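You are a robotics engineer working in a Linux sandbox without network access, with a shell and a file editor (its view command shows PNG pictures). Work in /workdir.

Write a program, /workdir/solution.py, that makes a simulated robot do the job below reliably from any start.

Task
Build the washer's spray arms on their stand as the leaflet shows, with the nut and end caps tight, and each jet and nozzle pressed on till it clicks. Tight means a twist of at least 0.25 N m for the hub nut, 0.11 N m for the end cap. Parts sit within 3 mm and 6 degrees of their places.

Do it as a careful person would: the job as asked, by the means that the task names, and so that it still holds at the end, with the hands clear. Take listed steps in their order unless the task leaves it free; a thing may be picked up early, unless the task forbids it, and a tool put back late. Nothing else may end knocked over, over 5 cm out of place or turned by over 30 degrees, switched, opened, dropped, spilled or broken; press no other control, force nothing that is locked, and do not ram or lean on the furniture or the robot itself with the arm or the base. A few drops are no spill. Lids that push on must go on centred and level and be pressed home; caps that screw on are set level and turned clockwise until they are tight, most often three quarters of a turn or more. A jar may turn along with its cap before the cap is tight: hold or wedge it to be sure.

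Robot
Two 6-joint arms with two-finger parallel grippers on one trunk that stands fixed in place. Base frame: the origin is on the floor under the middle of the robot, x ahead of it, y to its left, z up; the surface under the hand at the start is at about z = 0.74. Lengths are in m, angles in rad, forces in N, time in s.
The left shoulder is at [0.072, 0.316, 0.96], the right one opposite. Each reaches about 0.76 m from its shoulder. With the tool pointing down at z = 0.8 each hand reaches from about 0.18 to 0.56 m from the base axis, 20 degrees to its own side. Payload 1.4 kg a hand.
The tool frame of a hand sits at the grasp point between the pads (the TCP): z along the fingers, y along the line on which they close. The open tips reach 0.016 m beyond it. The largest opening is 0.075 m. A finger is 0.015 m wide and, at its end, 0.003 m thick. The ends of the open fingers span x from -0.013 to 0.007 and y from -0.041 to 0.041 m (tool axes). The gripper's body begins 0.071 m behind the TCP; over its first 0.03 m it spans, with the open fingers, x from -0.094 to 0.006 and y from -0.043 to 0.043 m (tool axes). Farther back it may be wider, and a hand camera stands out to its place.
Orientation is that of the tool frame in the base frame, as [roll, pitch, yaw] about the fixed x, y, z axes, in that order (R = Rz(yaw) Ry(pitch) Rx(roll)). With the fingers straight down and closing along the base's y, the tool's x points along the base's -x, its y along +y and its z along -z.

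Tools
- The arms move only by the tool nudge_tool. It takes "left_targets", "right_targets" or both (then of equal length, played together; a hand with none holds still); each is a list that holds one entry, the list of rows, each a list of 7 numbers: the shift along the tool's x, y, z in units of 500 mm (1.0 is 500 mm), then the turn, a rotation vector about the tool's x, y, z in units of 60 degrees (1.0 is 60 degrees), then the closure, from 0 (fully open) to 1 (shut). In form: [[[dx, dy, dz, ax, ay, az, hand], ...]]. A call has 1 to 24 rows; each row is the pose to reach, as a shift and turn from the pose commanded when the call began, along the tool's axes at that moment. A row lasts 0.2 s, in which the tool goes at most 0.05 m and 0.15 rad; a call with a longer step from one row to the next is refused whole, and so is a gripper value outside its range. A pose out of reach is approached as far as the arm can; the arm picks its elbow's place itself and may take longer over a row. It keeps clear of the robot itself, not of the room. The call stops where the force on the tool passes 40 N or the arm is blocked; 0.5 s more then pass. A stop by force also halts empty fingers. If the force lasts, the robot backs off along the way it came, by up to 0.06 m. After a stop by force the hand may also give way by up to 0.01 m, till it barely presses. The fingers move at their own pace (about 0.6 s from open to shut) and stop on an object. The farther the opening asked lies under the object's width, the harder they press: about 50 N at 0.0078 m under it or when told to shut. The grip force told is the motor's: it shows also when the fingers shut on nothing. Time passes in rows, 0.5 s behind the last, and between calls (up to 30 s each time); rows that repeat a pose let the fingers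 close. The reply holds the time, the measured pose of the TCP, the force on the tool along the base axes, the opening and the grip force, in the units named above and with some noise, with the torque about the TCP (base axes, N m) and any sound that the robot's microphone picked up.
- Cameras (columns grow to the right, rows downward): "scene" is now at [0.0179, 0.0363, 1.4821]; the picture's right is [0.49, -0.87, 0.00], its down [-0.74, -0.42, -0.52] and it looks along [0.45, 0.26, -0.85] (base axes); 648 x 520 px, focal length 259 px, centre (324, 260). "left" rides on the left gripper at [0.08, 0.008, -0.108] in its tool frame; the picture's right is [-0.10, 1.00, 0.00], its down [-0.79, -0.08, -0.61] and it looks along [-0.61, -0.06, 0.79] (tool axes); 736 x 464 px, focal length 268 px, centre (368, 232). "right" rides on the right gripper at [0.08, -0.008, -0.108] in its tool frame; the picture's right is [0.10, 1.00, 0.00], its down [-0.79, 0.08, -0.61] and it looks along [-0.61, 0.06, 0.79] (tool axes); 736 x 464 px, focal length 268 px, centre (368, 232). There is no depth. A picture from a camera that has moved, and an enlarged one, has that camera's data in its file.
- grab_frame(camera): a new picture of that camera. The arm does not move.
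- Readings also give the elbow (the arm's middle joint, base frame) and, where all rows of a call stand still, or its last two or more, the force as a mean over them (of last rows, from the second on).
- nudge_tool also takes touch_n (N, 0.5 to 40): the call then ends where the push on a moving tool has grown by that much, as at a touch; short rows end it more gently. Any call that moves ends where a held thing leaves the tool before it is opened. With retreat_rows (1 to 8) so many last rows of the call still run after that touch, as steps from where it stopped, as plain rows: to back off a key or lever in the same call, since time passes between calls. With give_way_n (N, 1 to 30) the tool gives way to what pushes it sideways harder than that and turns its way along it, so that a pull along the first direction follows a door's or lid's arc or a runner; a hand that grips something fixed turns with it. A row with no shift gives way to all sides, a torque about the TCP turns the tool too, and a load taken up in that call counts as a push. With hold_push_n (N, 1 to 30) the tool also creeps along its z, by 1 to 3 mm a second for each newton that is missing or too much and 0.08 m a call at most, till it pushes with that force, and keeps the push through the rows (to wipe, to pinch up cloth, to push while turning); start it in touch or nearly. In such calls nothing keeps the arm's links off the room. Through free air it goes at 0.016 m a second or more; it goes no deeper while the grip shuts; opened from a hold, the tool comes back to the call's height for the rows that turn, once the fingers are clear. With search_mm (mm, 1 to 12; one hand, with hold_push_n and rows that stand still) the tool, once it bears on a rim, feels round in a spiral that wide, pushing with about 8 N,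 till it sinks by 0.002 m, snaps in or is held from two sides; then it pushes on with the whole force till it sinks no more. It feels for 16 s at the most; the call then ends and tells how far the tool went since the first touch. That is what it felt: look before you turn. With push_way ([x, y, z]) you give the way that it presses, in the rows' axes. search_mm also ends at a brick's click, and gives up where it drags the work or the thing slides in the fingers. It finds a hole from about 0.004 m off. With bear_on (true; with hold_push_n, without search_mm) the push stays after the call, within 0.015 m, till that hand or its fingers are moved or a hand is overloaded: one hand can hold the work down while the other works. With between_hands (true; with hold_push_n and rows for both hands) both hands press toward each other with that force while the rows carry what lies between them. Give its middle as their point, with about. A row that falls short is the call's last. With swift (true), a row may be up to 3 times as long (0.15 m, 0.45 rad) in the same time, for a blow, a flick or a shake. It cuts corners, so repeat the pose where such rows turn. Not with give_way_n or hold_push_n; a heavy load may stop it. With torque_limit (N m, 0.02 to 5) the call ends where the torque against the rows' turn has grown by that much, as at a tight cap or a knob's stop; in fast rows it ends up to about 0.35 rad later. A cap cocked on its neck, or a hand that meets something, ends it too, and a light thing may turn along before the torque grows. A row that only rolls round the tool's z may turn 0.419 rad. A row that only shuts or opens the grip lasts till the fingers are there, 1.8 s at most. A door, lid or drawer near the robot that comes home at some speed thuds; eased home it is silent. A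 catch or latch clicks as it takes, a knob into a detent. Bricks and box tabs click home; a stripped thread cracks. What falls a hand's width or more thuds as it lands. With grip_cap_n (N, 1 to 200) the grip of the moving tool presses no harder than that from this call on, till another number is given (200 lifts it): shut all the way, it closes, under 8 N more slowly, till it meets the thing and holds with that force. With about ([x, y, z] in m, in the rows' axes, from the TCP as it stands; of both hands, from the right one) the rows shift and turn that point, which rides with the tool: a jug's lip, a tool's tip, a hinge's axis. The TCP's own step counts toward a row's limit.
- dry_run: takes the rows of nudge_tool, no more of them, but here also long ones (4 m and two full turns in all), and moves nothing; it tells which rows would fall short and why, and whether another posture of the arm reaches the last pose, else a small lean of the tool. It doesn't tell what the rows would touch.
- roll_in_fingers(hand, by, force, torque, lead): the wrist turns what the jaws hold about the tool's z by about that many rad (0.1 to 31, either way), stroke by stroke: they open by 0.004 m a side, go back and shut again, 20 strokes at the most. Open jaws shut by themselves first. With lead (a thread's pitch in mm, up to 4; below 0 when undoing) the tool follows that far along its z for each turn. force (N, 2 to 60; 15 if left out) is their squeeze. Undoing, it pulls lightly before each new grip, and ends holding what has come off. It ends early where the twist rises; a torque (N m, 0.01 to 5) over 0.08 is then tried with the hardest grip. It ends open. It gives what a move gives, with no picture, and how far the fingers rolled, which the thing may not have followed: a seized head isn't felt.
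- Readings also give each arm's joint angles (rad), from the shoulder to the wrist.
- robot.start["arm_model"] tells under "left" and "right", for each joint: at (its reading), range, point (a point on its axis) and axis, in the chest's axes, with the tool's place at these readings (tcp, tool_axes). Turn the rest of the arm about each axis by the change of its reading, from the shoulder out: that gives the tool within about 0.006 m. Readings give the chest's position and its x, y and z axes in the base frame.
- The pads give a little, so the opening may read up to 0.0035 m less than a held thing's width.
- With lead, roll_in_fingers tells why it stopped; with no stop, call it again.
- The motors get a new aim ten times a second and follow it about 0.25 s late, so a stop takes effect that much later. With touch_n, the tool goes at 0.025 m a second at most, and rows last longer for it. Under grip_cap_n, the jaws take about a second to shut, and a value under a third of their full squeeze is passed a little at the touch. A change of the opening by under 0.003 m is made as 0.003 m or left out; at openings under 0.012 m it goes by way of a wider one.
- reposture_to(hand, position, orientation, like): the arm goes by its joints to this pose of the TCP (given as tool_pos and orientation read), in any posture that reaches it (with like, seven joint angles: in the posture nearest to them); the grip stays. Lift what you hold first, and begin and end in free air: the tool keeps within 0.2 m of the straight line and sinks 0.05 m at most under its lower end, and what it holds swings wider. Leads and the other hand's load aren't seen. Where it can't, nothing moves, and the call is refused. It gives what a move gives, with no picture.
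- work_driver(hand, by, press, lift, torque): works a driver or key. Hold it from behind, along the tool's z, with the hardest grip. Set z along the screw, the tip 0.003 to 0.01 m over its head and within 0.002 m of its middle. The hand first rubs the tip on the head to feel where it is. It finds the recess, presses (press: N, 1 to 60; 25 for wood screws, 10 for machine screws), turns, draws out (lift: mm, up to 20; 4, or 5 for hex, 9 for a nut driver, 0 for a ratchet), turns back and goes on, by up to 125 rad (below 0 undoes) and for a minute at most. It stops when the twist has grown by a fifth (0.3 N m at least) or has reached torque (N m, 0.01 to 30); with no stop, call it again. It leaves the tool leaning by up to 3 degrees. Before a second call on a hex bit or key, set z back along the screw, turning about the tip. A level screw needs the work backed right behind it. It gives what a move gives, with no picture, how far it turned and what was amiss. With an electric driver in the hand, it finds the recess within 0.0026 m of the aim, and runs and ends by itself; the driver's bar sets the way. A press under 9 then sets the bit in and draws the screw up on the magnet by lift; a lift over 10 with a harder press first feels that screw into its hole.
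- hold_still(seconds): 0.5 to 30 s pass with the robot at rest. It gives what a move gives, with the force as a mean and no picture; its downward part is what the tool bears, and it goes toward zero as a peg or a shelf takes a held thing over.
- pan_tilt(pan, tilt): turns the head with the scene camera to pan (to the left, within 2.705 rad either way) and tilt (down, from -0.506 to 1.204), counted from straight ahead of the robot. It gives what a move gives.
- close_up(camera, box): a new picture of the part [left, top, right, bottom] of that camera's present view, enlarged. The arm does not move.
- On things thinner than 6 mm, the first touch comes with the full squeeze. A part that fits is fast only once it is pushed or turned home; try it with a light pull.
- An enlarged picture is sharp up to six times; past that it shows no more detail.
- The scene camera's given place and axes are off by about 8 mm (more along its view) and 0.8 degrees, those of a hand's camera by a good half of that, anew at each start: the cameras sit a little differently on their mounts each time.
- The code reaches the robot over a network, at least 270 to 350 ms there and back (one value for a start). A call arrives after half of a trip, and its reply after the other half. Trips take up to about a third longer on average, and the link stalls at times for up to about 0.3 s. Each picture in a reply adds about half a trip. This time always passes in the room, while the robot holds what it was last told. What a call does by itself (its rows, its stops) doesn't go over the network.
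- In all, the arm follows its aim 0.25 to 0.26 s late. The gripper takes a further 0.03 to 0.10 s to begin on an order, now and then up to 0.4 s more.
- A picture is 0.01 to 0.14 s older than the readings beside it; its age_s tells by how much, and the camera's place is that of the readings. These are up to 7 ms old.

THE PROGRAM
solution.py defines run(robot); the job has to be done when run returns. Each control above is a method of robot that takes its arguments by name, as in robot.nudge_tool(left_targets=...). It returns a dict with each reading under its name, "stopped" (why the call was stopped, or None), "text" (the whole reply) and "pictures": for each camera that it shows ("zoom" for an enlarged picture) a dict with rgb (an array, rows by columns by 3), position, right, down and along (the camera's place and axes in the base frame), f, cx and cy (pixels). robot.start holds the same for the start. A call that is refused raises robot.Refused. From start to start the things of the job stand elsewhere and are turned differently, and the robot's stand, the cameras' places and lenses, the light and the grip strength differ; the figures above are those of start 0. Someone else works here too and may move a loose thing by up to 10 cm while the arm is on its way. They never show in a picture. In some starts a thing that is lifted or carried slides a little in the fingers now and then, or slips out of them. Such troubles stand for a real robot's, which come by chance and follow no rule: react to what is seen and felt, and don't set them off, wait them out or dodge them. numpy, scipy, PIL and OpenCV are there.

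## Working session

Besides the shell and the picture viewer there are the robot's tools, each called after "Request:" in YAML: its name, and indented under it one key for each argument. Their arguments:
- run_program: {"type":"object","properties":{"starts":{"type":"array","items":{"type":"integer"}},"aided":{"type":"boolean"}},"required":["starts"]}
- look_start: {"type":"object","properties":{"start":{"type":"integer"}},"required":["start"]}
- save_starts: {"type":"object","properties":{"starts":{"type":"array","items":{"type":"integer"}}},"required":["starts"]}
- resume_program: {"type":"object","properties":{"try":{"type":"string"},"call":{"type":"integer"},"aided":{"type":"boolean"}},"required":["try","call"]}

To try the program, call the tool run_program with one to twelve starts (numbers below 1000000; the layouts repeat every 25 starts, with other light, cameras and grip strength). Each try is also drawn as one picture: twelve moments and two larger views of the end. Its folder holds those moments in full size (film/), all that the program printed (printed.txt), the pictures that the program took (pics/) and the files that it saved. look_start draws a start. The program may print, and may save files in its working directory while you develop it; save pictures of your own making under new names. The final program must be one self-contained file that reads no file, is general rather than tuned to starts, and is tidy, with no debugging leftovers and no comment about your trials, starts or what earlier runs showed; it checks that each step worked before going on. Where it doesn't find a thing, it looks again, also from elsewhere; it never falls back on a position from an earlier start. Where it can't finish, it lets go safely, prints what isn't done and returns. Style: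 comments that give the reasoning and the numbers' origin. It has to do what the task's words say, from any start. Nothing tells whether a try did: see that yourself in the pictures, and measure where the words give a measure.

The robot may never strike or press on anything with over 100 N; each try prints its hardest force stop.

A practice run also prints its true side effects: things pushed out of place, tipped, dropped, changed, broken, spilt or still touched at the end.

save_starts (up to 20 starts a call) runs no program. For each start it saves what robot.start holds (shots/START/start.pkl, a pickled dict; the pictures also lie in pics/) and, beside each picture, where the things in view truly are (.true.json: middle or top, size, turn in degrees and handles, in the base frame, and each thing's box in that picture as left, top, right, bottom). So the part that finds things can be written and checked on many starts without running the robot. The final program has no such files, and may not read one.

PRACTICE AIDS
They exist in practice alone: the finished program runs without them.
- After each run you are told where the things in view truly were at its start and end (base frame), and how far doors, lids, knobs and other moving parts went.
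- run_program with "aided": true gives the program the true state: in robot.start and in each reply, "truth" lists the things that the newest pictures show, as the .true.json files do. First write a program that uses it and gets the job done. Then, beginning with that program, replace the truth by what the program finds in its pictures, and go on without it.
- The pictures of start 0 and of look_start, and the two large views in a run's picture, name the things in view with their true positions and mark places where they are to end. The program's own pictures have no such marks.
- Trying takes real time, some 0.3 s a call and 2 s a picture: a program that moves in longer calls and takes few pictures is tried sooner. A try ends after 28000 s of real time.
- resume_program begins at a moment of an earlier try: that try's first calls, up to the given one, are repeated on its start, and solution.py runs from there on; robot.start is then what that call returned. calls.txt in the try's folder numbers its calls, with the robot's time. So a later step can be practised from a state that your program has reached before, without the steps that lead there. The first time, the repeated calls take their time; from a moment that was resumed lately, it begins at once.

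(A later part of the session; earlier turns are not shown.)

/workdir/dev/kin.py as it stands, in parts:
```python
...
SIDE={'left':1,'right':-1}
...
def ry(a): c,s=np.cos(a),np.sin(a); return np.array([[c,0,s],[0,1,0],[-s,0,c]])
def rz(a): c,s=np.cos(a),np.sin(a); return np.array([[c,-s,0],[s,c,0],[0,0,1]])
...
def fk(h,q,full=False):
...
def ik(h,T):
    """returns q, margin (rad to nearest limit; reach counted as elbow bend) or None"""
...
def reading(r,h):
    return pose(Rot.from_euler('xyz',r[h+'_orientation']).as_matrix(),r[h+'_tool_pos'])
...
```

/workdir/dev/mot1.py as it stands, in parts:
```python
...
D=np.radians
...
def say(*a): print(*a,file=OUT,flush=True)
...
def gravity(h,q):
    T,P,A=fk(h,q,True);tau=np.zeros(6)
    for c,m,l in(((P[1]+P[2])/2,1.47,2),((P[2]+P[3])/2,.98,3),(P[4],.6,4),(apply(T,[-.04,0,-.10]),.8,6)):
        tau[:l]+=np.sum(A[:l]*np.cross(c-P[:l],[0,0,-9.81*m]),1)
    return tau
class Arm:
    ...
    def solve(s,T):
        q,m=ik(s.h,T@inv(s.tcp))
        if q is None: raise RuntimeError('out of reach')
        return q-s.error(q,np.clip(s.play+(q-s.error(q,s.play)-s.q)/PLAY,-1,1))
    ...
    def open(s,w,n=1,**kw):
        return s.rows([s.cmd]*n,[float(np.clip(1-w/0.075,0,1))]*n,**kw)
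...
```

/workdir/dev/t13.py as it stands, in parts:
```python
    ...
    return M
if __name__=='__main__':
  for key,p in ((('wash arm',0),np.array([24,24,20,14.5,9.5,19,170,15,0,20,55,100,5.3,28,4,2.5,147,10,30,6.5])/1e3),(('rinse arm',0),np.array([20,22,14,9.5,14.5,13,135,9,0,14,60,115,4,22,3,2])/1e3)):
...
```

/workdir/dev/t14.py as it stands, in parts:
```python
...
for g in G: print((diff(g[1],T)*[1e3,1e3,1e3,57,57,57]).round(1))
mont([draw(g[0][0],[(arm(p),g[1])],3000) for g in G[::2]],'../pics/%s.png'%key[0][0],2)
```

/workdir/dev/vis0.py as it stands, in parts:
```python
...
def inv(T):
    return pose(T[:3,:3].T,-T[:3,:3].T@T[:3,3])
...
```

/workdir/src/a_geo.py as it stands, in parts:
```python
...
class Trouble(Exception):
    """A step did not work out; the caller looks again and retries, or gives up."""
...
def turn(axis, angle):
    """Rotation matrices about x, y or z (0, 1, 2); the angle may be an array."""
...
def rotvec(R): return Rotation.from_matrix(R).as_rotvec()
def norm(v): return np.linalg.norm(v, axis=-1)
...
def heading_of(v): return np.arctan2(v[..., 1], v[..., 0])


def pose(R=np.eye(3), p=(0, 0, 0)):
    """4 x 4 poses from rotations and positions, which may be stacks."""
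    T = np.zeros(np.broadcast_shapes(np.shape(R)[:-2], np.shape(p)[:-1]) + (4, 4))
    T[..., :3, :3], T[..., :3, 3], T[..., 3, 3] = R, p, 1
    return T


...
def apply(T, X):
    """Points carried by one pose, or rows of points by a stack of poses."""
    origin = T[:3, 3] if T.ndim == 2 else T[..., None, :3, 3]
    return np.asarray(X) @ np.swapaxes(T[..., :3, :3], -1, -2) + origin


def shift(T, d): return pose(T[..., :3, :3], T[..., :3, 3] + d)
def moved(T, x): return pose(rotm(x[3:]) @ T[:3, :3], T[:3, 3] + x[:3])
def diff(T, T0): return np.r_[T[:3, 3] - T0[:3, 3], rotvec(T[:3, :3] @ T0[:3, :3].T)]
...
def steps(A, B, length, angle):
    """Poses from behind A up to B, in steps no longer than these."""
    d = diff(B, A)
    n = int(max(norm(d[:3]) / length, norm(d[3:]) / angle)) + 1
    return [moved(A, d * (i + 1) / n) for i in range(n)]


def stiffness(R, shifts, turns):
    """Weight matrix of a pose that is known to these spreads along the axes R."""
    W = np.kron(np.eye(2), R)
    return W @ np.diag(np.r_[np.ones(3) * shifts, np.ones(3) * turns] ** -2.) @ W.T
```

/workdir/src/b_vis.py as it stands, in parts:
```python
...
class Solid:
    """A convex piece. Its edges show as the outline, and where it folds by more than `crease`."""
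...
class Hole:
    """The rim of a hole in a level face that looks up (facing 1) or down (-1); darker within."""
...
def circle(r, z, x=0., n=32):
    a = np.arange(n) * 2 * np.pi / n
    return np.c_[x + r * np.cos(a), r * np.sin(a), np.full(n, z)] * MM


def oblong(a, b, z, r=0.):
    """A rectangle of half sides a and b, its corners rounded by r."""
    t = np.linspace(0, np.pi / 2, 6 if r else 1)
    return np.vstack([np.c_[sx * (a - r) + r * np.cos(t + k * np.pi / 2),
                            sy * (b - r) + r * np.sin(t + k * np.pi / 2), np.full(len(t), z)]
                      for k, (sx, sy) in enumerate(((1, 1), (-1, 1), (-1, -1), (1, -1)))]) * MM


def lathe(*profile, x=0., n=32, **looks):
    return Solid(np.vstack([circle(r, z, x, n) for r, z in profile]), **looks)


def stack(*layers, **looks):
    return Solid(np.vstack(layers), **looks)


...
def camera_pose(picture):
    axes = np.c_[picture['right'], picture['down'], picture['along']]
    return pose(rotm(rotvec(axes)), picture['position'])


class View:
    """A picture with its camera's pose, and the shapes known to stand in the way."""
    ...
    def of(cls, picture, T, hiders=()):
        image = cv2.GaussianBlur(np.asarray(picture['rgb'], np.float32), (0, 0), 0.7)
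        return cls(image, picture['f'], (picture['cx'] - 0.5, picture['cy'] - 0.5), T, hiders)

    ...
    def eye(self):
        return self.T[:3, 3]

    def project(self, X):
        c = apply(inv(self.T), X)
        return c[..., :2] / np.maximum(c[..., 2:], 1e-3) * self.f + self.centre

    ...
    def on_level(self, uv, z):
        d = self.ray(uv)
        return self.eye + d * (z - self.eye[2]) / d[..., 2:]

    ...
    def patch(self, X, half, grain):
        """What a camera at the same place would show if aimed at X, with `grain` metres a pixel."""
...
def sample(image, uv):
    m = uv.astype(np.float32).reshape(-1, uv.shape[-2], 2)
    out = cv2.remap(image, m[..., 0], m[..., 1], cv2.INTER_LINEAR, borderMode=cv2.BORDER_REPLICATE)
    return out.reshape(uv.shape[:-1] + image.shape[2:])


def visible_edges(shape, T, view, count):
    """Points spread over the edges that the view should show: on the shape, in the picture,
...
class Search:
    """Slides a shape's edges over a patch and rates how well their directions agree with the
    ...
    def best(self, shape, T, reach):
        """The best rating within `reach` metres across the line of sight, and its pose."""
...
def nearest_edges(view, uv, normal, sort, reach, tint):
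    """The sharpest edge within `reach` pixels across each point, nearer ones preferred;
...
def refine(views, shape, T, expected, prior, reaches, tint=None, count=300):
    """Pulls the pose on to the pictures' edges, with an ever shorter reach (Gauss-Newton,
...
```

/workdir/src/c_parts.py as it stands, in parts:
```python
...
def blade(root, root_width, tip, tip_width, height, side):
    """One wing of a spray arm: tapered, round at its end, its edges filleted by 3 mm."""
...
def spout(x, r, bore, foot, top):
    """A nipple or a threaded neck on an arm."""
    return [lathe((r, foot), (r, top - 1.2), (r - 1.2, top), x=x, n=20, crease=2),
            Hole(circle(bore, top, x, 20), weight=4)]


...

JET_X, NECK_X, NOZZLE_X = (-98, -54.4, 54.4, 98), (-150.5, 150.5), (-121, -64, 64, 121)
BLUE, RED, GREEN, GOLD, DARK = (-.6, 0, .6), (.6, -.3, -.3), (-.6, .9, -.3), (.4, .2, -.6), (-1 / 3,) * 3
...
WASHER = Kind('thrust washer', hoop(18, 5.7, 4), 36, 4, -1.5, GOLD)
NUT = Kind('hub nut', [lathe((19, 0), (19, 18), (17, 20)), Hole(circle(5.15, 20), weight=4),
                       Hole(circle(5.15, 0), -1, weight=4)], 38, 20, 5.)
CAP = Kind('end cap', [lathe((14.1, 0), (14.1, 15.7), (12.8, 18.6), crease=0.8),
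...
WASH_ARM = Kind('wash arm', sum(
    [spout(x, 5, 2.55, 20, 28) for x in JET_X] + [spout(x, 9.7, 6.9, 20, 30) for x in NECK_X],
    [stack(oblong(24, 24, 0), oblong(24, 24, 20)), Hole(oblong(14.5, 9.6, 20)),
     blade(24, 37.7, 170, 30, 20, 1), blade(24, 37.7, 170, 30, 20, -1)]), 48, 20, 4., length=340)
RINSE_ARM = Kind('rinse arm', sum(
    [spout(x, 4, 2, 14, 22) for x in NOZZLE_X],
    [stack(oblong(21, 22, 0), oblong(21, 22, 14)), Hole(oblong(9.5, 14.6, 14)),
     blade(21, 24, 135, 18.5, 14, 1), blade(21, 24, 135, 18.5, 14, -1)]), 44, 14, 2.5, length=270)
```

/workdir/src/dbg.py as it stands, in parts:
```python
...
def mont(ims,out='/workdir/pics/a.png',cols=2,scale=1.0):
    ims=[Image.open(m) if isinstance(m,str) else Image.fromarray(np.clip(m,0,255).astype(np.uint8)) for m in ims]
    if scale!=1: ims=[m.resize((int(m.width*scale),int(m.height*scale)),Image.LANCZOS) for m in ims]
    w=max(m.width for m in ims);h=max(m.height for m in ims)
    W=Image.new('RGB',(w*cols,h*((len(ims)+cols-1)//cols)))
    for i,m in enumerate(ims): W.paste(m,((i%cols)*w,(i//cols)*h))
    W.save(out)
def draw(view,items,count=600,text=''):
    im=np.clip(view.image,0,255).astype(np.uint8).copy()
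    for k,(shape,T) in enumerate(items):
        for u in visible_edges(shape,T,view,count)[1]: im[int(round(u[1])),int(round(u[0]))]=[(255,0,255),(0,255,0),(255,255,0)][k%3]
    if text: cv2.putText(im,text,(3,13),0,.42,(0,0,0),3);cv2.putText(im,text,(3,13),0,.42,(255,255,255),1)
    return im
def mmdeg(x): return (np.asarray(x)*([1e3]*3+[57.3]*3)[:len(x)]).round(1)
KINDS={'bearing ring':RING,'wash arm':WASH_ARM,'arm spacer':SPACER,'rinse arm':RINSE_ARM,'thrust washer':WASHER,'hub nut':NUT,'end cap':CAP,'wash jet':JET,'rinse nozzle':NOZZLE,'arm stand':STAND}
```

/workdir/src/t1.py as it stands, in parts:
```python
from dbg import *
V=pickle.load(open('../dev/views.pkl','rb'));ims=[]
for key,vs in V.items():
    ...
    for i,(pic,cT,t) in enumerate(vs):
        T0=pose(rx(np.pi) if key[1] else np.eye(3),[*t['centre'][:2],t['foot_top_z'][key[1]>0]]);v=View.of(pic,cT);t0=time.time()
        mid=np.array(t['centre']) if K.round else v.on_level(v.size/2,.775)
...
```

View /workdir/pics/a.png

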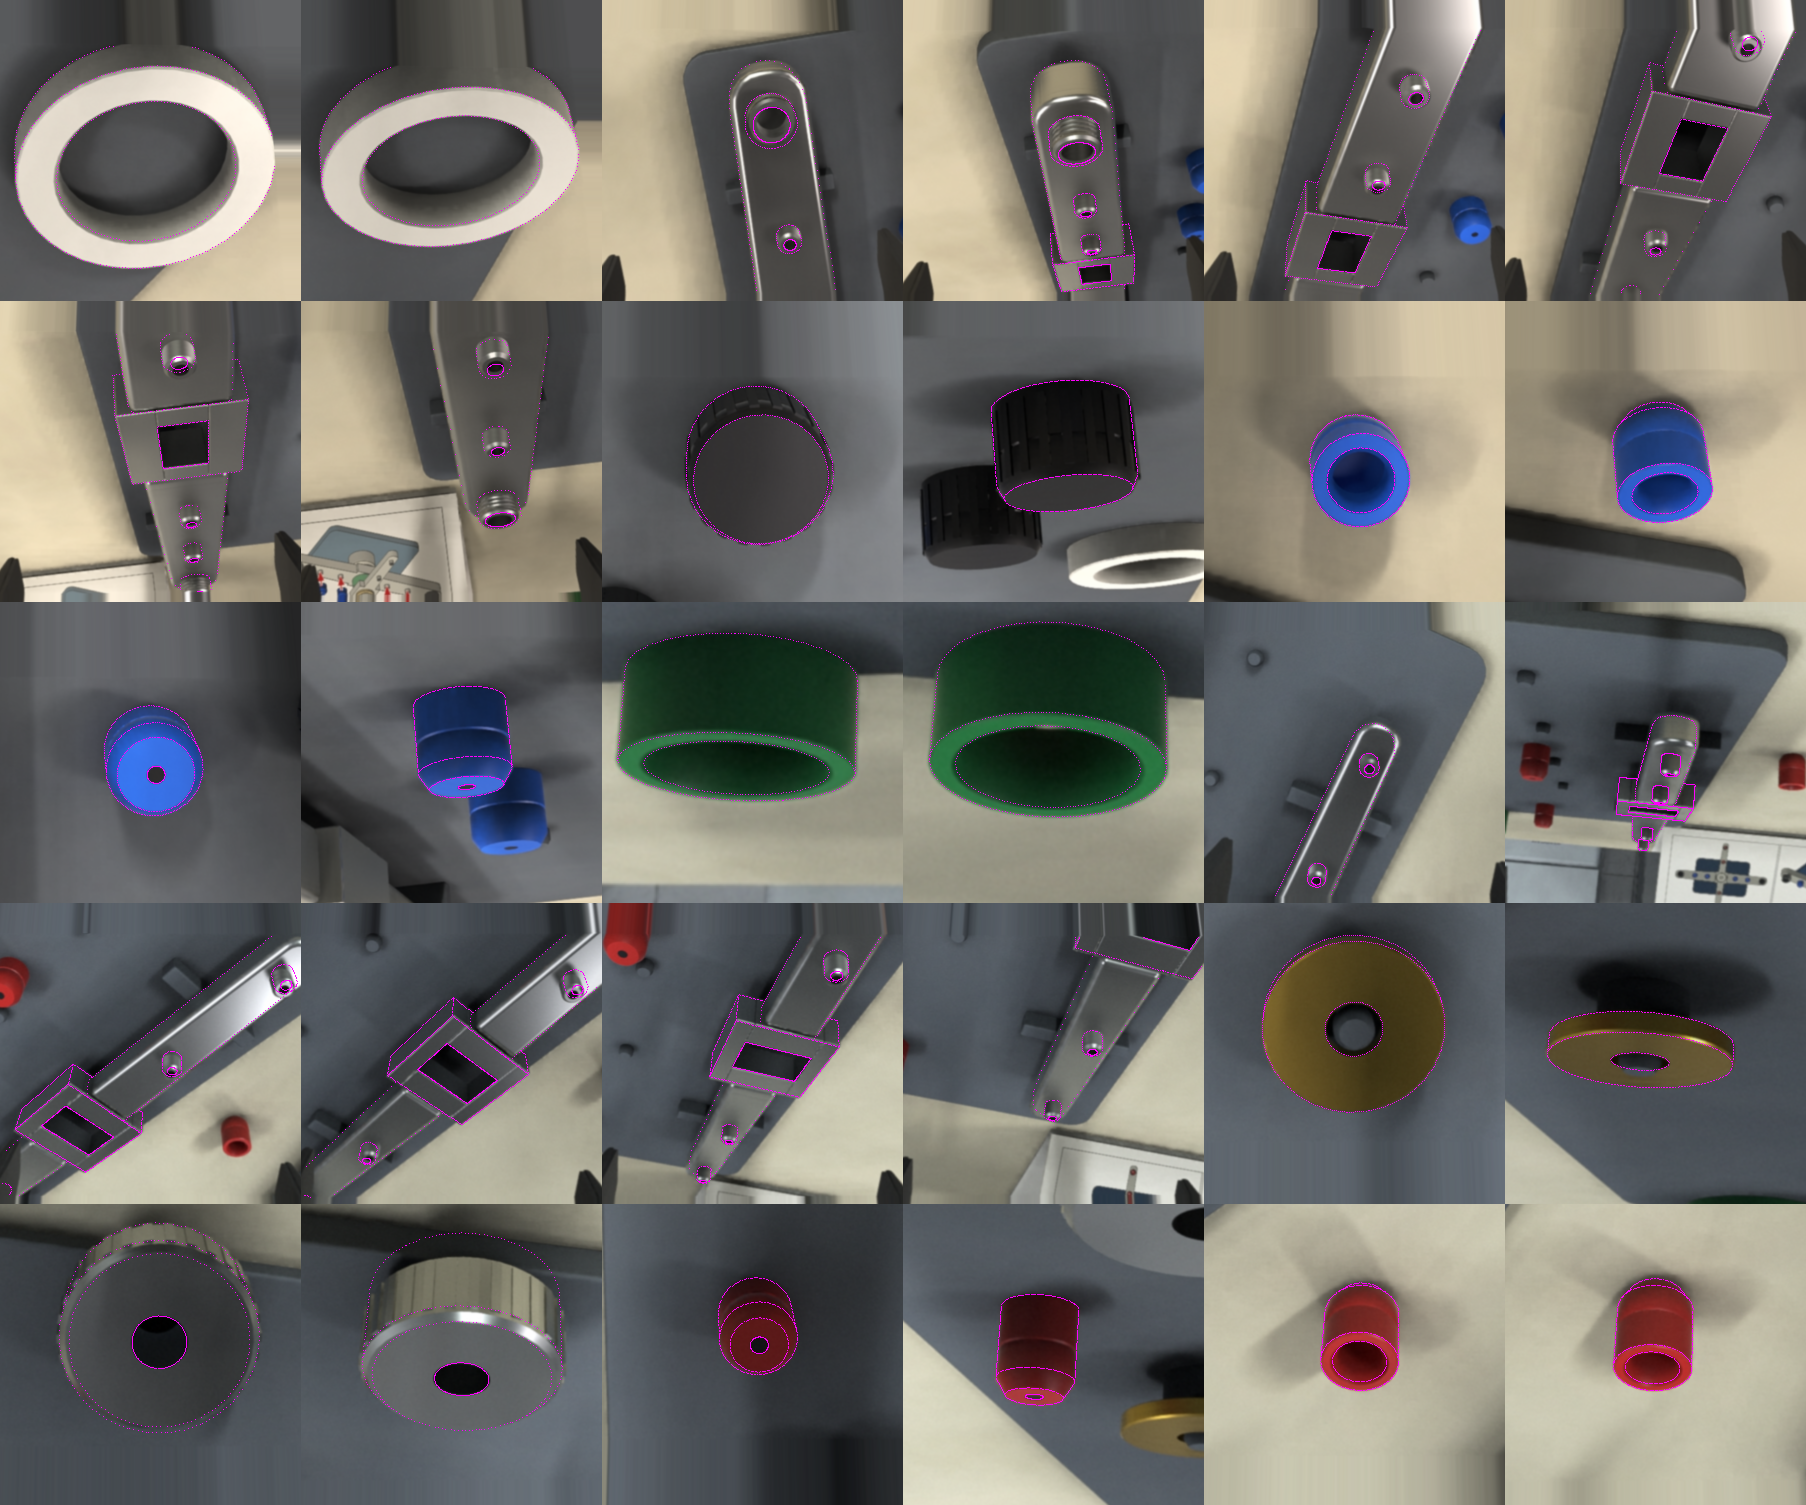

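```bash
cd /workdir/src; cat > shp.py <<'E'
from dbg import *
from scipy.spatial import cKDTree
def fit_shape(G,build,p,psig,prior,reaches,count=600,tint=None):
    """G: list of [view,T,T0]; p in mm"""
    p=np.array(p,float);p0=p.copy();free=[i for i in range(len(p)) if psig[i]>0]
    for reach in reaches:
        M=build(p);Ms=[build(p+.1*np.eye(len(p))[i]) for i in free]
        H=np.diag(1/np.array(psig)[free]**2);b=-H@(p-p0)[free];back=[];rs=[]
        for g in G:
            v,T,T0=g;T=g[1]=refine([v],M,T,T0,prior,[reach],tint,count)[0]
            X,uv,nrm,sort=visible_edges(M,T,v,count);W=apply(T,X);px=max(2,reach*v.f/norm(W.mean(0)-v.eye))
            at,sl=nearest_edges(v,uv,nrm,sort,px,tint);r=np.sum((at-uv)*nrm,1)
            c=apply(inv(v.T),W);gg=(np.c_[nrm,-np.sum(nrm*c[:,:2],1)/c[:,2]]*v.f/c[:,2:])@v.T[:3,:3].T;J=np.c_[gg,np.cross(W-T[:3,3],gg)]
            def off(m):
                X2,u2,n2,s2=visible_edges(m,T,v,count*8);k=cKDTree(np.c_[u2,s2*100,n2*4,X2*3e3]).query(np.c_[uv,sort*100,nrm*4,X*3e3])[1]
                return np.sum((u2[k]-uv)*n2[k],1)
            o0=off(M);lim=2.5e-3*v.f/c[:,2];Js=[(off(m)-o0)/.1 for m in Ms];Js=[np.where(np.abs(j)<lim,j,0) for j in Js]
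            sc=max(.5,.25*px);A=np.c_[J,np.array(Js).T];w=np.clip(sl-.5,0,1)/(1+(r/sc)**2)**2/sc**2*min(1,40/len(r));rs.append(np.median(np.abs(r)))
            HH=A.T@(A*w[:,None]);bb=A.T@(r*w);HH[:6,:6]+=prior;bb[:6]-=prior@diff(T,T0)
            K=np.linalg.solve(HH[:6,:6],np.c_[HH[:6,6:],bb[:6]]);H+=HH[6:,6:]-HH[6:,:6]@K[:,:-1];b+=bb[6:]-HH[6:,:6]@K[:,-1];back.append((g,K))
        dp=1.5*np.linalg.solve(H,b);p[free]+=dp
        for g,K in back: g[1]=moved(g[1],K[:,-1]-K[:,:-1]@dp)
    print(p.round(2),'med',np.median(rs).round(2),'\nsd',np.sqrt(np.diag(np.linalg.inv(H))).round(2),flush=True)
    return p
def arm(p):
    hx,hy,H,ax,ay,w0,x1,w1,xa,xb,rn,zn,rb=p[:13]
    M=sum([spout(x,rn,rb,H,zn) for x in(-xb,-xa,xa,xb)],[stack(oblong(hx,hy,0),oblong(hx,hy,H)),Hole(oblong(ax,ay,H)),blade(hx,w0,x1,w1,H,1),blade(hx,w0,x1,w1,H,-1)])
    if len(p)>13: M+=spout(p[13],p[14],p[15],H,p[16])+spout(-p[13],p[14],p[15],H,p[16])
    return M
if __name__=='__main__':
  V=pickle.load(open('../dev/views.pkl','rb'))
  nut=lambda p:[lathe((p[0],p[1]),(p[0],p[2]),(p[3],20)),Hole(circle(p[4],20),weight=4)]
  for key,build,p,fixed in (('wash arm',arm,[24,24,20,14.5,9.6,37.7,170,30,54.4,98,5,28,2.55,150.5,9.7,6.9,30],[1,2,6]),('rinse arm',arm,[21,22,14,9.5,14.6,24,135,18.5,64,121,4,22,2],[1,2,6]),('hub nut',nut,[19,6,18,17,5.15],[0])):
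    if key[0]!=sys.argv[1]: continue
    G=[];K=KINDS[key]
    for pic,cT,t in V[key,0]:
        T0=pose(np.eye(3),[*t['centre'][:2],t['foot_top_z'][0]]);v=View.of(pic,cT);mid=np.array(t['centre']) if K.round else v.on_level(v.size/2,.775)
        S=Search(v.patch(mid,.09,.3*MM));T=max((S.best(build(p),shift(T0,v.T[:3,2]*d),.012) for d in(-.006,-.003,0,.003,.006)),key=lambda x:x[0])[1]
        G.append([v,T,T0])
    sig=np.full(len(p),2.);sig[fixed]=0
    p=fit_shape(G,build,p,sig,stiffness(np.eye(3),.005,.01),[.002]*3+[.001]*4+[.0006]*4,900)
    print([mmdeg(diff(g[1],g[2]))[:3].tolist() for g in G])
    mont([draw(g[0],[(build(p),g[1])],2500) for g in G[:6]],'../pics/%s.png'%key[0],2)
E
python shp.py w > w.txt & python shp.py r;  python shp.py h; wait; cat w.txt
```

```text
[ 22.31  22.    14.     9.6   14.75  24.57 135.    20.2   62.74 119.59   4.09  22.18   1.86] med 0.31 
sd [0.06 0.04 0.04 0.11 0.12 0.11 0.16 0.03 0.05 0.02]
[[-0.8, -1.8, -3.7], [-2.6, -1.5, -2.1], [-2.1, -4.1, 2.9], [-4.2, -1.2, -2.6], [-2.3, -1.2, -3.0], [-3.0, -3.5, 1.9], [-1.4, -0.8, -4.4], [-4.6, -3.0, 0.6], [-4.9, -2.1, -2.2], [-8.9, -2.7, -1.5], [-3.7, -1.9, -4.2], [-6.3, -1.4, -2.1]]
[19.    6.13 18.74 17.8   5.3 ] med 0.19 
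sd [0.12 0.08 0.04 0.03]
[[-7.1, 0.5, 1.0], [-7.3, 0.3, 1.5], [-9.0, 1.2, 2.0]]
[ 24.    24.    20.    14.44   9.64  38.16 170.    31.15  52.02  98.03   5.02  28.15   2.41 151.74   9.     7.    30.47] med 0.36 
sd [0.07 0.07 0.04 0.12 0.16 0.12 0.15 0.03 0.05 0.02 0.19 0.06 0.04 0.08]
[[2.6, 0.9, -3.2], [1.8, 0.4, -1.5], [1.4, 0.9, -1.3], [0.7, 1.1, -2.4], [1.7, -0.1, -1.3], [2.9, 1.7, -2.3], [3.0, 0.1, -1.5], [1.1, 1.4, -2.4], [3.0, -0.3, -1.7], [1.5, 1.0, -3.7], [1.8, 0.0, -2.6], [1.7, 1.1, -2.1]]
```

```bash
cd /workdir/src; python - <<'E'
s=open('c_parts.py').read()
s=s.replace("(-98, -54.4, 54.4, 98), (-150.5, 150.5), (-121, -64, 64, 121)","(-98, -52, 52, 98), (-152, 152), (-120, -63, 63, 120)")
s=s.replace("spout(x, 5, 2.55, 20, 28) for x in JET_X] + [spout(x, 9.7, 6.9, 20, 30)","spout(x, 5, 2.4, 20, 28) for x in JET_X] + [spout(x, 9.3, 7, 20, 30.3)")
s=s.replace("blade(24, 37.7, 170, 30, 20, 1), blade(24, 37.7, 170, 30, 20, -1)","blade(24, 38, 170, 31, 20, 1), blade(24, 38, 170, 31, 20, -1)")
s=s.replace("spout(x, 4, 2, 14, 22)","spout(x, 4, 1.9, 14, 22)").replace("oblong(21, 22, 0), oblong(21, 22, 14)), Hole(oblong(9.5, 14.6, 14))","oblong(22, 22, 0), oblong(22, 22, 14)), Hole(oblong(9.6, 14.6, 14))")
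s=s.replace("blade(21, 24, 135, 18.5, 14, 1), blade(21, 24, 135, 18.5, 14, -1)","blade(22, 24.5, 135, 20, 14, 1), blade(22, 24.5, 135, 20, 14, -1)")
s=s.replace("""[lathe((19, 0), (19, 18), (17, 20)), Hole(circle(5.15, 20), weight=4),
                       Hole(circle(5.15, 0), -1, weight=4)]""","""[lathe((19, 6), (19, 18.7), (17.8, 20)), lathe((10, 0), (10, 6)),
                       Hole(circle(5.3, 20), weight=3), Hole(circle(5.3, 0), -1, weight=3)]""")
open('c_parts.py','w').write(s)
E
cd ../dev; cat > t17.py <<'E'
from mot1 import *
for run in ('005_start1','005_start8','006_start1','007_start1'):
  for h in SIDE:
    L=[e for e in pickle.load(open(f'../runs/{run}/log.pkl','rb')) if e['name']=='nudge_tool' and e['h']==h]
    R=[];last=None
    for e in L:
        q=ik(h,reading(e['r'],h))[0];c=ik(h,e['cmd'])[0]
        if last is not None and c is not None and 'out of reach' not in e['r']['text']: R.append((q-last,c-q,gravity(h,q)))
        last=q
    R=np.array(R);print(run,h,len(R))
    for j in range(6):
        k=np.abs(R[:,0,j])>D(3);s=np.sign(R[k,0,j]);y=np.degrees(R[k,1,j]);g=R[k,2,j]
        A=np.c_[s,np.ones(k.sum())];x=np.linalg.lstsq(A,y)[0];A2=np.c_[A,g,s*np.abs(g)];x2=np.linalg.lstsq(A2,y)[0]
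        print('   ',j,k.sum(),x.round(2),(1.48*np.median(np.abs(y-A@x))).round(2),'|',x2.round(2),(1.48*np.median(np.abs(y-A2@x2))).round(2),g.mean().round(2),g.std().round(2))
E
python t17.py
```

```text
005_start1 left 0Traceback (most recent call last):
  File "/workdir/dev/t17.py", line 12, in <module>
    k=np.abs(R[:,0,j])>D(3);s=np.sign(R[k,0,j]);y=np.degrees(R[k,1,j]);g=R[k,2,j]
             ~^^^^^^^
IndexError: too many indices for array: array is 1-dimensional, but 3 were indexed
```

```bash
cd /workdir/dev; sed -i 's/    R=np.array(R);print(run,h,len(R))/    R=np.array(R);print(run,h,len(R))\n    if len(R)<8: continue/' t17.py; python t17.py
```

```text
005_start1 left 0
005_start1 right 0
005_start8 left 0
005_start8 right 0
006_start1 left 44
    0 29 [0.61 0.17] 0.48 | [0.61 0.17 0.   0.  ] 0.48 0.0 0.0
    1 36 [ 1.28 -0.21] 0.67 | [ 0.77 -0.19 -0.03  0.09] 0.64 6.23 3.41
    2 39 [1.04 0.13] 0.84 | [-2.38  4.92 -1.03  0.74] 0.76 4.63 0.51
    3 39 [ 1.67 -0.21] 0.56 | [ 1.51 -0.25  0.34  0.47] 0.57 0.61 0.47
    4 27 [0.93 0.16] 0.26 | [ 0.28 -0.05 16.43 24.6 ] 0.37 -0.0 0.08
    5 30 [0.84 0.13] 0.37 | [  0.83   0.11 -13.68  -5.04] 0.38 -0.0 0.01
006_start1 right 36
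    0 19 [ 3.74 18.38] 18.0 | [ 3.74 18.38  0.    0.  ] 18.0 0.0 0.0
    1 18 [ 4.45 -5.37] 12.22 | [ 3.89  5.82 -1.62  0.21] 6.92 6.97 2.83
    2 21 [16.7   7.66] 34.91 | [ 59.61 -53.73  14.15 -10.36] 35.08 4.61 0.86
    3 23 [ 21.99 -21.88] 36.79 | [ 30.08 -24.71  21.65 -17.78] 41.31 0.13 0.52
    4 15 [-6.48 17.54] 16.59 | [  1.49   6.   104.73  13.44] 16.57 0.09 0.2
    5 22 [ 13.33 -21.16] 35.69 | [   11.59   -26.46 -1480.26  -708.45] 29.73 -0.0 0.01
007_start1 left 28
    0 14 [ 0.47 -0.05] 0.4 | [ 0.47 -0.05  0.    0.  ] 0.4 0.0 0.0
    1 17 [ 1.31 -0.01] 0.39 | [ 0.12  0.58 -0.18  0.25] 0.39 6.33 3.07
    2 17 [ 1.2 -0.3] 0.49 | [ 1.45  0.47 -0.16 -0.05] 0.43 4.92 0.46
    3 16 [0.76 0.73] 1.64 | [ 0.84  0.91 -0.44 -0.29] 1.58 0.52 0.45
    4 10 [0.3  0.71] 1.04 | [  1.65  -0.15 -74.04 -79.15] 0.72 -0.04 0.08
    5 12 [0.97 0.06] 0.34 | [ 1.08  0.04 36.76  7.44] 0.37 -0.0 0.01
007_start1 right 43
    0 34 [ 0.4  -0.07] 0.18 | [ 0.4  -0.07  0.    0.  ] 0.18 0.0 0.0
    1 41 [ 1.32 -0.03] 0.41 | [ 0.69  0.33 -0.07  0.1 ] 0.21 7.47 3.38
    2 42 [0.91 0.02] 0.37 | [ 0.07  0.15 -0.03  0.18] 0.35 4.64 0.52
    3 42 [ 1.35 -0.1 ] 0.29 | [ 1.16  0.17 -0.45  0.1 ] 0.39 0.58 0.45
    4 29 [1.22 0.06] 0.17 | [ 1.06  0.01 11.96 13.49] 0.23 -0.03 0.08
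    5 31 [ 0.87 -0.02] 0.13 | [ 0.87 -0.03  1.71  2.77] 0.13 0.0 0.01
```

```bash
cd /workdir/src; cat > d_arm.py <<'E'
from c_parts import *
# ---------------------------------------------------------------- the arms
# Link lengths and ranges are those of robot.start["arm_model"]. Angles are kept in one
# convention for both arms: yaw, shoulder, elbow, wrist pitch, wrist yaw, roll.

SIDES = {'left': 1, 'right': -1}
UPPER_ARM, FOREARM, KINK = 0.264, np.hypot(0.245, 0.06), np.arctan2(0.06, 0.245)
LOWEST = np.array([-2.583, -1.536, 0.035, -1.536, -1.536, -2.059])
HIGHEST = np.array([3.019, 2.059, 3.054, 1.536, 1.536, 2.059])


def shoulder(side):
    return np.array([0.06, 0.3 * side, 0.96])


def forward(side, q):
    """The tool's pose by the drawing, with a point on each joint's axis and these axes."""
    R, p, points, axes = np.eye(3), shoulder(side), [], []
    for link, axis, angle in (((0, 0, 0), 2, q[0]), ((0.02, 0, 0), 1, q[1]),
                              ((0, 0, UPPER_ARM), 1, q[2] - np.pi / 2), ((0.245, 0, 0.06), 1, q[3]),
                              ((0.074, 0, 0), 2, -q[4]), ((0, 0, 0), 0, q[5])):
        p = p + R @ link
        points.append(p)
        axes.append(R[:, axis])
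        R = R @ turn(axis, angle)
    axes[4] = -axes[4]
    return pose(R @ ry(np.pi / 2), p + R @ [0.1663, 0, -0.044]), np.array(points), np.array(axes)


def inverse(side, T):
    """Joint angles for a pose or a stack of poses; NaN where the arm is too short."""
    R = T[..., :3, :3]
    wrist = T[..., :3, 3] - 0.1663 * R[..., 2] - 0.044 * R[..., 0] - shoulder(side)
    yaw = heading_of(wrist)
    M = rz(-yaw) @ R @ ry(-np.pi / 2)
    swing, pitch = -np.arcsin(np.clip(M[..., 1, 0], -1, 1)), np.arctan2(-M[..., 2, 0], M[..., 0, 0])
    N = rz(swing) @ ry(-pitch) @ M
    r, z = norm(wrist[..., :2]) - 0.02 - 0.074 * np.cos(pitch), wrist[..., 2] + 0.074 * np.sin(pitch)
    cos = (r * r + z * z - UPPER_ARM ** 2 - FOREARM ** 2) / (2 * UPPER_ARM * FOREARM)
    bend = np.where(np.abs(cos) <= 1, np.arccos(np.clip(cos, -1, 1)), np.nan)
    lean = np.arctan2(r, z) - np.arctan2(FOREARM * np.sin(bend), UPPER_ARM + FOREARM * np.cos(bend))
    return np.stack([yaw, lean, bend + KINK, pitch - lean - bend - KINK + np.pi / 2, swing,
                     np.arctan2(N[..., 2, 1], N[..., 1, 1])], -1)


def leeway(side, q):
    """The angle left to the nearest stop, or to a straight elbow."""
    u = q * [-side, 1, 1, 1, 1, 1]
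    left = np.minimum(np.minimum(u - LOWEST, HIGHEST - u).min(-1), q[..., 2] - KINK)
    return np.nan_to_num(left, nan=-1.)


def jacobian(side, q, point):
    _, points, axes = forward(side, q)
    return np.vstack([np.cross(axes, point - points).T, axes.T])


def weight_torques(side, q):
    """Rough torques of the links' own weight; the joints sag and rub in proportion."""
    T, P, axes = forward(side, q)
    torque = np.zeros(6)
    for middle, kg, n in (((P[1] + P[2]) / 2, 1.5, 2), ((P[2] + P[3]) / 2, 1., 3), (P[4], 0.6, 4),
                          (apply(T, [-0.04, 0, -0.1]), 0.8, 6)):
        torque[:n] += np.sum(axes[:n] * np.cross(middle - P[:n], -9.81 * kg * UP), 1)
    return torque


def pointing(heading, tilt=0.):
    """The tool's axes with the fingers `tilt` out from straight down toward `heading`.
    They close across the heading, and the camera is on the side they come from."""
    return rz(heading) @ ry(-np.asarray(tilt)) @ np.diag([-1., 1, -1])


# A finger from its tip to its root: z, its span in x, its thickness (mm, tool axes).
FINGER = ((16, -7, 7, 3), (-20, -40, 7.5, 9), (-62, -100, 8, 22))
TIP = np.array([0, 0, 0.016])
OPEN = 0.075


def finger_shapes(width, margin=1.5):
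    return [Solid(np.array([[x, side * (width / MM / 2 + y), z + margin] for z, back, front, thick in FINGER
                            for x in (back - margin, front + margin) for y in (-margin / 3, thick + margin)]) * MM)
            for side in (1, -1)]


class Arm:
    """One arm. `q` holds the motors' readings, `T` the tool's true pose as calibrated."""

    # What parts the readings from the truth, and the spread expected of each: joint offsets,
    # the camera's mount, the arm's mount, sag per N m, and backlash.
    OFFSET, MOUNT, BASE, SAG, BACKLASH = (slice(6 * i, 6 * i + 6) for i in range(5))
    SPREAD = np.r_[[.035] * 6, .005, .004, .006, [.006] * 3, [.01] * 3, .012, .012, 1e-4,
                   1e-5, .001, .001, [.005] * 3, [.001] * 6]
    USUAL = np.r_[np.zeros(24), np.array([.14, 0, 0, .08, .15, .1]) * DEG]
    # A moving joint trails its command by about this much, because of its friction.
    TRAIL = np.array([.5, .7, .95, 1.3, 1., .85]) * DEG
    TRAIL_PER_NM = np.array([0, .1, 0, 0, 0, 0]) * DEG

    def __init__(self, robot, hand):
        self.robot, self.hand, self.side = robot, hand, SIDES[hand]
        self.errors, self.sightings = self.USUAL.copy(), []
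        self.q, self.play = inverse(self.side, self.reading(robot.start)), np.zeros(6)
        self.mount = inv(self.reading(robot.start)) @ camera_pose(robot.start['pictures'][hand])
        self.closure, self.held = 0., None
        self.take(robot.start)
        self.restate()

    def reading(self, reply):
        R = Rotation.from_euler('xyz', reply[self.hand + '_orientation']).as_matrix()
        return pose(R, reply[self.hand + '_tool_pos'])

    def note_pose(self, T):
        q = inverse(self.side, T)
        if not np.isnan(q).any():
            # Each gear lies on the side of its backlash that it was last driven to.
            self.q, self.play = q, np.clip(self.play + (q - self.q) / (0.15 * DEG), -1, 1)

    def take(self, reply):
        self.reply, self.width = reply, reply[self.hand + '_grip_width']
        self.note_pose(self.reading(reply))
        return reply

    def call(self, name, **arguments):
        return self.take(getattr(self.robot, name)(**arguments))

    # -- readings and truth

    def twist(self, q, play):
        e = self.errors
        return e[self.OFFSET] + e[self.SAG] * weight_torques(self.side, q) - e[self.BACKLASH] * play

    @property
    def base(self):
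        centre = pose(p=shoulder(self.side))
        return moved(centre, self.errors[self.BASE]) @ inv(centre)

    @property
    def lens(self):
        return moved(self.mount, self.errors[self.MOUNT])

    def true_pose(self, q, play):
        return self.base @ forward(self.side, q + self.twist(q, play))[0]

    @property
    def T(self):
        return self.true_pose(self.q, self.play)

    def roughly(self, T):
        """Motor angles for a stack of true poses, leaving out sag and backlash."""
        return inverse(self.side, inv(self.base) @ T) - self.errors[self.OFFSET]

    def angles(self, T):
        q = self.roughly(T)
        if leeway(self.side, q) < 0.02:
            raise Trouble('out of reach')
        play = np.clip(self.play + (q - self.q) / (0.3 * DEG), -1, 1)
        return q + self.errors[self.OFFSET] - self.twist(q, play)

    # -- moving

    def restate(self, q=None):
        """Rows count from the last command, which no reply tells; this sets it anew."""
        self.aim = self.q if q is None else q
        self.command = forward(self.side, self.aim)[0]
        self.call('reposture_to', hand=self.hand, position=self.command[:3, 3].tolist(),
                  orientation=Rotation.from_matrix(self.command[:3, :3]).as_euler('xyz').tolist(),
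                  like=list(self.reply[self.hand + '_joint angles']))

    def rows(self, poses, **options):
        """Plays commanded poses. Gives whether they all ran."""
        for i in range(0, len(poses), 24):
            offsets = [diff(inv(self.command) @ P, np.eye(4)) for P in poses[i:i + 24]]
            table = [[*(d[:3] / 0.5).tolist(), *(d[3:] / (60 * DEG)).tolist(), self.closure] for d in offsets]
            reply = self.call('nudge_tool', **{self.hand + '_targets': [table]}, **options)
            self.command = poses[i:i + 24][-1]
            self.aim = inverse(self.side, self.command)
            if reply['stopped'] or 'out of reach' in reply['text']:
                self.restate()
                return False
        return True

    def follow(self, path, rest=2):
        """Leads the motors through these angles. Each command runs ahead of a moving joint
        by as much as its friction holds it back."""
        at, lead, poses = self.q, self.aim - self.q, [self.command]
        for q in path:
            moves = np.abs(q - at) > 0.12 * DEG
            trail = self.TRAIL + self.TRAIL_PER_NM * np.abs(weight_torques(self.side, q))
            lead, at = np.where(moves, np.sign(q - at) * trail, lead), np.where(moves, q, at)
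            aim = at + lead
            aim[2] = max(aim[2], KINK + 2 * DEG)
            poses += steps(poses[-1], forward(self.side, aim)[0], 0.049, 0.147)
        self.wanted = at  #DBG
        if not self.rows(poses[1:] + poses[-1:] * rest):
            raise Trouble('the %s arm was stopped on its way' % self.hand)

    def sweep(self, start, end):
        """Angles evenly from start to end, as far apart as one row can go."""
        for n in itertools.count(1):
            path = np.linspace(start, end, n + 1)
            P = np.array([forward(self.side, q)[0] for q in path])
            E = inv(P[:-1]) @ P[1:]
            if norm(E[:, :3, 3]).max() < 0.046 and norm(rotvec(E[:, :3, :3])).max() < 0.138:
                return list(path[1:])

    def line(self, *goals, step=0.015, rest=2):
        """Straight from pose to pose."""
        poses = [self.T]
        for goal in goals:
            poses += steps(poses[-1], goal, step, 5 * step)
        self.follow([self.angles(P) for P in poses[1:]], rest)

    def settle(self, goal, point, within=0.6 * MM, tries=3):
        """Brings a point of the tool on to its place in `goal`. A joint that starts to move
        jumps and stops a little at random, so only the fewest and lightest that will do are
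        used; a lean of 1 degree counts like 0.4 mm."""
        for _ in range(tries):
            T = self.T
            miss = np.r_[apply(goal, point) - apply(T, point), diff(goal, T)[3:]]
            weight = np.r_[1, 1, 0.4, [0.4 * MM / DEG] * 3]
            if norm(miss * weight) < within:
                break
            J = weight[:, None] * jacobian(self.side, self.q + self.errors[self.OFFSET], apply(T, point))
            best, change = norm(miss * weight) ** 2, None
            for used in itertools.product((False, True), repeat=6):
                used, d = np.array(used), np.zeros(6)
                if used.any():
                    d[used] = np.linalg.lstsq(J[:, used], miss * weight, rcond=0.02)[0]
                    d[used] = np.sign(d[used]) * np.maximum(np.abs(d[used]), 0.25 * DEG)
                    cost = norm(J @ d - miss * weight) ** 2 + np.sum((J[:, used] * 0.12 * DEG) ** 2)
                    if cost < best:
                        best, change = cost, d
            if change is None:
                break
            slack = self.errors[self.BACKLASH] * (np.sign(change) - self.play) * (change != 0)
            self.follow([self.q + change + slack])
            say('      settle', mmdeg(miss), (change / DEG).round(2), '->', mmdeg(apply(goal, point) - apply(self.T, point)))  #DBG

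    def jaws(self, width, **options):
        self.closure = float(np.clip(1 - width / OPEN, 0, 1))
        self.rows([self.command], **options)

    # -- seeing

    def look(self, X=None, span=None):
        """A picture, enlarged so that it is `span` high at the point X."""
        box = None
        if X is not None:
            c = apply(inv(self.T @ self.lens), X)
            whole = self.robot.start['pictures'][self.hand]
            box = zoom_box(whole, c[:2] / c[2] * whole['f'] + [whole['cx'], whole['cy']], span / c[2] * whole['f'])
        picture = snapshot(self.robot, self.hand, box)
        self.note_pose(camera_pose(picture) @ inv(self.mount))
        return View.of(picture, self.T @ self.lens, [(finger_shapes(self.width), self.T)])


def zoom_box(whole, middle, height):
    """A box of the whole picture's proportions; enlarging past six times brings nothing."""
    size = np.array(np.shape(whole['rgb'])[1::-1])
    half = size / 2 * np.clip(height / size[1], 1 / 5.8, 1)
    middle = np.clip(middle, half, size - half)
    return [int(round(b)) for b in (*(middle - half), *(middle + half))]


def snapshot(robot, camera, box=None):
    if box is None:
        return robot.grab_frame(camera=camera)['pictures'][camera]
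    return robot.close_up(camera=camera, box=box)['pictures']['zoom']

E
cat > t2.py <<'E'
from dbg import *
from d_arm import *
sys.path.insert(0,'../dev');import kin
rng=np.random.default_rng(0)
for h,s in SIDES.items():
    q=np.array([.3,.4,1.5,.7,.3,-.5]);T=forward(s,q)[0];print(np.abs(T-kin.fk(h,q)).max(),inverse(s,T)-q,np.abs(jacobian(s,q,T[:3,3])-kin.jacobian(h,q)).max())
r=pickle.load(open('../shots/1/start.pkl','rb'))
for h in SIDES: print([j['range'] for j in r['arm_model'][h]['joints']] if 'joints' in r['arm_model'][h] else r['arm_model'][h])
print(r['pictures']['scene'].keys())
E
python t2.py; grep -n "reposture" ../runs/007_start1/out.txt | head; cat ../runs/007_start1/out.txt | head -70 | cut -c1-330
```

```text
0.0 [ 0. -0.  0.  0.  0.  0.] 0.0
0.0 [ 0. -0.  0.  0.  0.  0.] 0.0
{'at': [0.48084, 0.1871, 0.00017, 1.44147, 1.49173, 1.58546, 0.47752], 'range': [[-2.58309, 3.01942], [-1.53589, 2.05949], [0.0, 0.0], [0.03491, 3.05433], [-1.53589, 1.53589], [0.03491, 3.10669], [-2.05949, 2.05949]], 'point': [[0.06, 0.3, -0.0409], [0.0777, 0.2907, 0.0], [0.0777, 0.2907, 0.0], [0.1213, 0.268, 0.2594], [0.3412, 0.1533, 0.3051], [0.3776, 0.1343, 0.232], [0.3435, 0.1527, 0.1959]], 'axis': [[0.0, 0.0, -1.0], [0.4625, 0.8866, 0.0], [0.0, 0.0, 0.0], [0.4625, 0.8866, 0.0], [0.4625, 0.8866, 0.0], [0.8864, -0.4624, 0.0212], [-0.0256, -0.0033, 0.9997]], 'slides': [False, False, False, False, False, False, False], 'tcp': [0.3029, 0.1533, 0.0638], 'tool_axes': [[-0.9997, 0.0031, -0.0256], [0.003, 1.0, 0.0033], [0.0256, 0.0033, -0.9997]]}
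{'at': [-0.54088, 0.10978, 0.0, 1.55264, 1.49051, 1.58999, -0.52814], 'range': [[-2.58309, 3.01942], [-1.53589, 2.05949], [0.0, 0.0], [0.03491, 3.05433], [-1.53589, 1.53589], [0.03491, 3.10669], [-2.05949, 2.05949]], 'point': [[0.06, -0.3, -0.0409], [0.0772, -0.3103, 0.0], [0.0772, -0.3103, 0.0], [0.102, -0.3252, 0.2624], [0.3158, -0.4536, 0.2997], [0.349, -0.4735, 0.2253], [0.3144, -0.4536, 0.1905]], 'axis': [[0.0, 0.0, 1.0], [0.5148, 0.8573, 0.0], [0.0, 0.0, 0.0], [0.5148, 0.8573, 0.0], [0.5148, 0.8573, 0.0], [-0.8572, 0.5148, 0.0113], [-0.0196, -0.0107, -0.9998]], 'slides': [False, False, False, False, False, False, False], 'tcp': [0.2679, -0.4544, 0.0603], 'tool_axes': [[-0.9997, 0.0128, 0.0194], [0.0125, 0.9999, -0.0109], [-0.0196, -0.0107, -0.9998]]}
dict_keys(['position', 'right', 'down', 'along', 'f', 'cx', 'cy', 'age_s', 'rgb'])
stand left [13.5 -5.1  3.5  1.  -2.4 -3.4] 0.96
stand left [ 2.6 -0.2  2.5  0.5 -0.8  0.3] 0.95
stand left [-2.7 -1.2  1.1  0.6  0.5  0.1] 0.93
stand left [-2.7 -0.4 -0.4  0.2  0.1 -0.3] 0.92
stand left [-1.9  1.3 -1.9  0.3 -0.2 -0.2] 0.94
stand left [-0.8 -1.2  0.1 -0.1 -0.  -0.1] 0.95
stand left [ 1.  -2.4  1.  -0.7 -0.1  0.1] 0.97
stand left [-0.4 -0.5  2.3 -1.   0.4  0.3] 0.95
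stand left [-1.  -0.8 -1.3 -0.3  0.4  0. ] 0.95
left [ 0.94 -0.19  0.55  0.85  1.56 -3.61] [ 3.2 -6.  -4.6] [-0.27 -0.08 -0.01  0.    0.03  0.01  0.39  0.18  0.02  0.17  0.01  0.08  0.06  0.06  0.07] [-0.0058 -0.0021  0.0091]
stand right [  5.8 -14.6 -16.9  -1.9   2.3  -1.3] 0.95
stand right [ 7.3 -0.4 -1.5  0.4  0.2  0.2] 0.95
stand right [-5.1 -0.6 -5.7 -0.5  1.   0.2] 0.93
stand right [-1.2 -0.9  3.9 -0.  -0.4  0.1] 0.92
stand right [-6.6 -0.7  1.7 -0.5 -0.2 -0.1] 0.95
stand right [ 4.  -2.2 -2.9 -0.3  0.1  0.2] 0.96
stand right [ 0.5 -1.  -0.8  0.3  0.2  0.1] 0.94
stand right [ 2.9 -1.  -1.6 -0.3 -0.1 -0.1] 0.91
stand right [-1.3 -1.5 -2.5 -0.2  0.2 -0.3] 0.9
right [ 1.28 -1.48  2.08 -4.74 -0.79 -1.23] [ -0.   -0.6 -11.8] [-0.27  0.24 -0.03  0.    0.1   0.01 -0.04 -0.09 -0.02  0.13  0.    0.    0.06  0.18  0.08] [0.0008 0.0083 0.0347]
-0.15 0.75 0 right hand would fall short: row 2 (row 2: the arm would meet the robot's body; short by 0.177 m and 0.0 rad; no clear posture reaches the last pose from here)
-0.15 0.8 0 right hand would fall short: row 2 (row 2: the arm would meet the robot's body; short by 0.092 m and 0.0 rad; no clear posture reaches the last pose from here)
-0.15 0.85 0 right hand would fall short: row 2 (row 2: the arm would meet the robot's body; short by 0.093 m and 0.0 rad; no clear posture reaches the last pose from here)
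-0.15 0.9 0 every row is in reach
-0.15 0.95 0 every row is in reach
-0.15 0.75 1.57 right hand would fall short: row 2 (row 2: the arm would meet the robot's body; short by 0.149 m and 0.0 rad; no clear posture reaches the last pose from here)
-0.15 0.85 1.57 right hand would fall short: row 2 (row 2: the arm would meet the robot's body; short by 0.131 m and 0.0 rad; no clear posture reaches the last pose from here)
-0.15 0.9 1.57 right hand would fall short: row 2 (row 2: the arm would meet the robot's body; short by 0.003 m and 0.0 rad; another posture of the arm reaches the last pose)
-0.45 0.75 0 right hand would fall short: row 2 (row 2: the arm would meet the robot's body; short by 0.091 m and 0.0 rad; no clear posture reaches the last pose from here)
-0.55 0.75 -0.5 every row is in reach
-0.55 0.75 -1.57 every row is in reach
-0.0 0.78 1.0 right hand would fall short: row 2 (row 2: the arm would meet the robot's body; short by 0.141 m and 0.0 rad; no clear posture reaches the last pose from here)
yaw 0.3488702259720622
0.0179 52.3
[0.5, -1.1, 2.6] [-3.3 -0.3  0.3] [0.4581 0.0561 0.8106] 0.0179
[0.5, -1.1, 2.6] [-6.4 -0.2 -3.3] [0.4581 0.0562 0.811 ] 0.0179
[0.5, -1.1, 2.6] [-4.8 -0.4 -8.5] [0.4575 0.0567 0.8114] 0.0179
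[0.5, -1.1, 2.6] [ -6.4   0.  -12.5] [0.4567 0.0573 0.8115] 0.0179
[ 19.8  -5.5 -15.4] [0.392  0.0625 0.8225]
[16.4 -4.7 -8.2] [0.3766 0.0658 0.8194]
[16.1 -3.3 -2.6] [0.3763 0.0656 0.8188]
[14.2 -0.9  3.2] [0.3766 0.0655 0.8177]
[11.7  0.8  6.2] [0.3769 0.0645 0.8151]
```

```bash
cd /workdir; python - <<'E'
import pickle,sys,numpy as np
sys.path.insert(0,'src')
from dbg import *
import json
ims=[]
for n in (0,4,5,6,7,11,12,13,16):
    r=pickle.load(open(f'shots/{n}/start.pkl','rb'));p=r['pictures']['scene'];v=View.of(p,camera_pose(p))
    y,x=np.meshgrid(np.arange(1.0,-.9,-.003),np.arange(1.0,-.1,-.003))
    ims.append(sample(np.float32(p['rgb']),v.project(np.stack([x,y,0*x+.745],-1))))
mont(ims,cols=3)
E
ls runs/005_start8/pics | head -50
```

```text
000_left.json
000_left.png
000_right.json
000_right.png
000_scene.json
000_scene.png
004_scene.json
004_scene.png
005_zoom.json
005_zoom.png
009_left.json
009_left.png
011_left.json
011_left.png
014_left.json
014_left.png
016_left.json
016_left.png
019_left.json
019_left.png
021_left.json
021_left.png
025_left.json
025_left.png
027_left.json
027_left.png
030_left.json
030_left.png
032_left.json
032_left.png
034_left.json
034_left.png
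037_left.json
037_left.png
039_left.json
039_left.png
043_left.json
043_left.png
046_left.json
046_left.png
048_left.json
048_left.png
051_left.json
051_left.png
053_left.json
053_left.png
056_left.json
056_left.png
058_left.json
058_left.png
```

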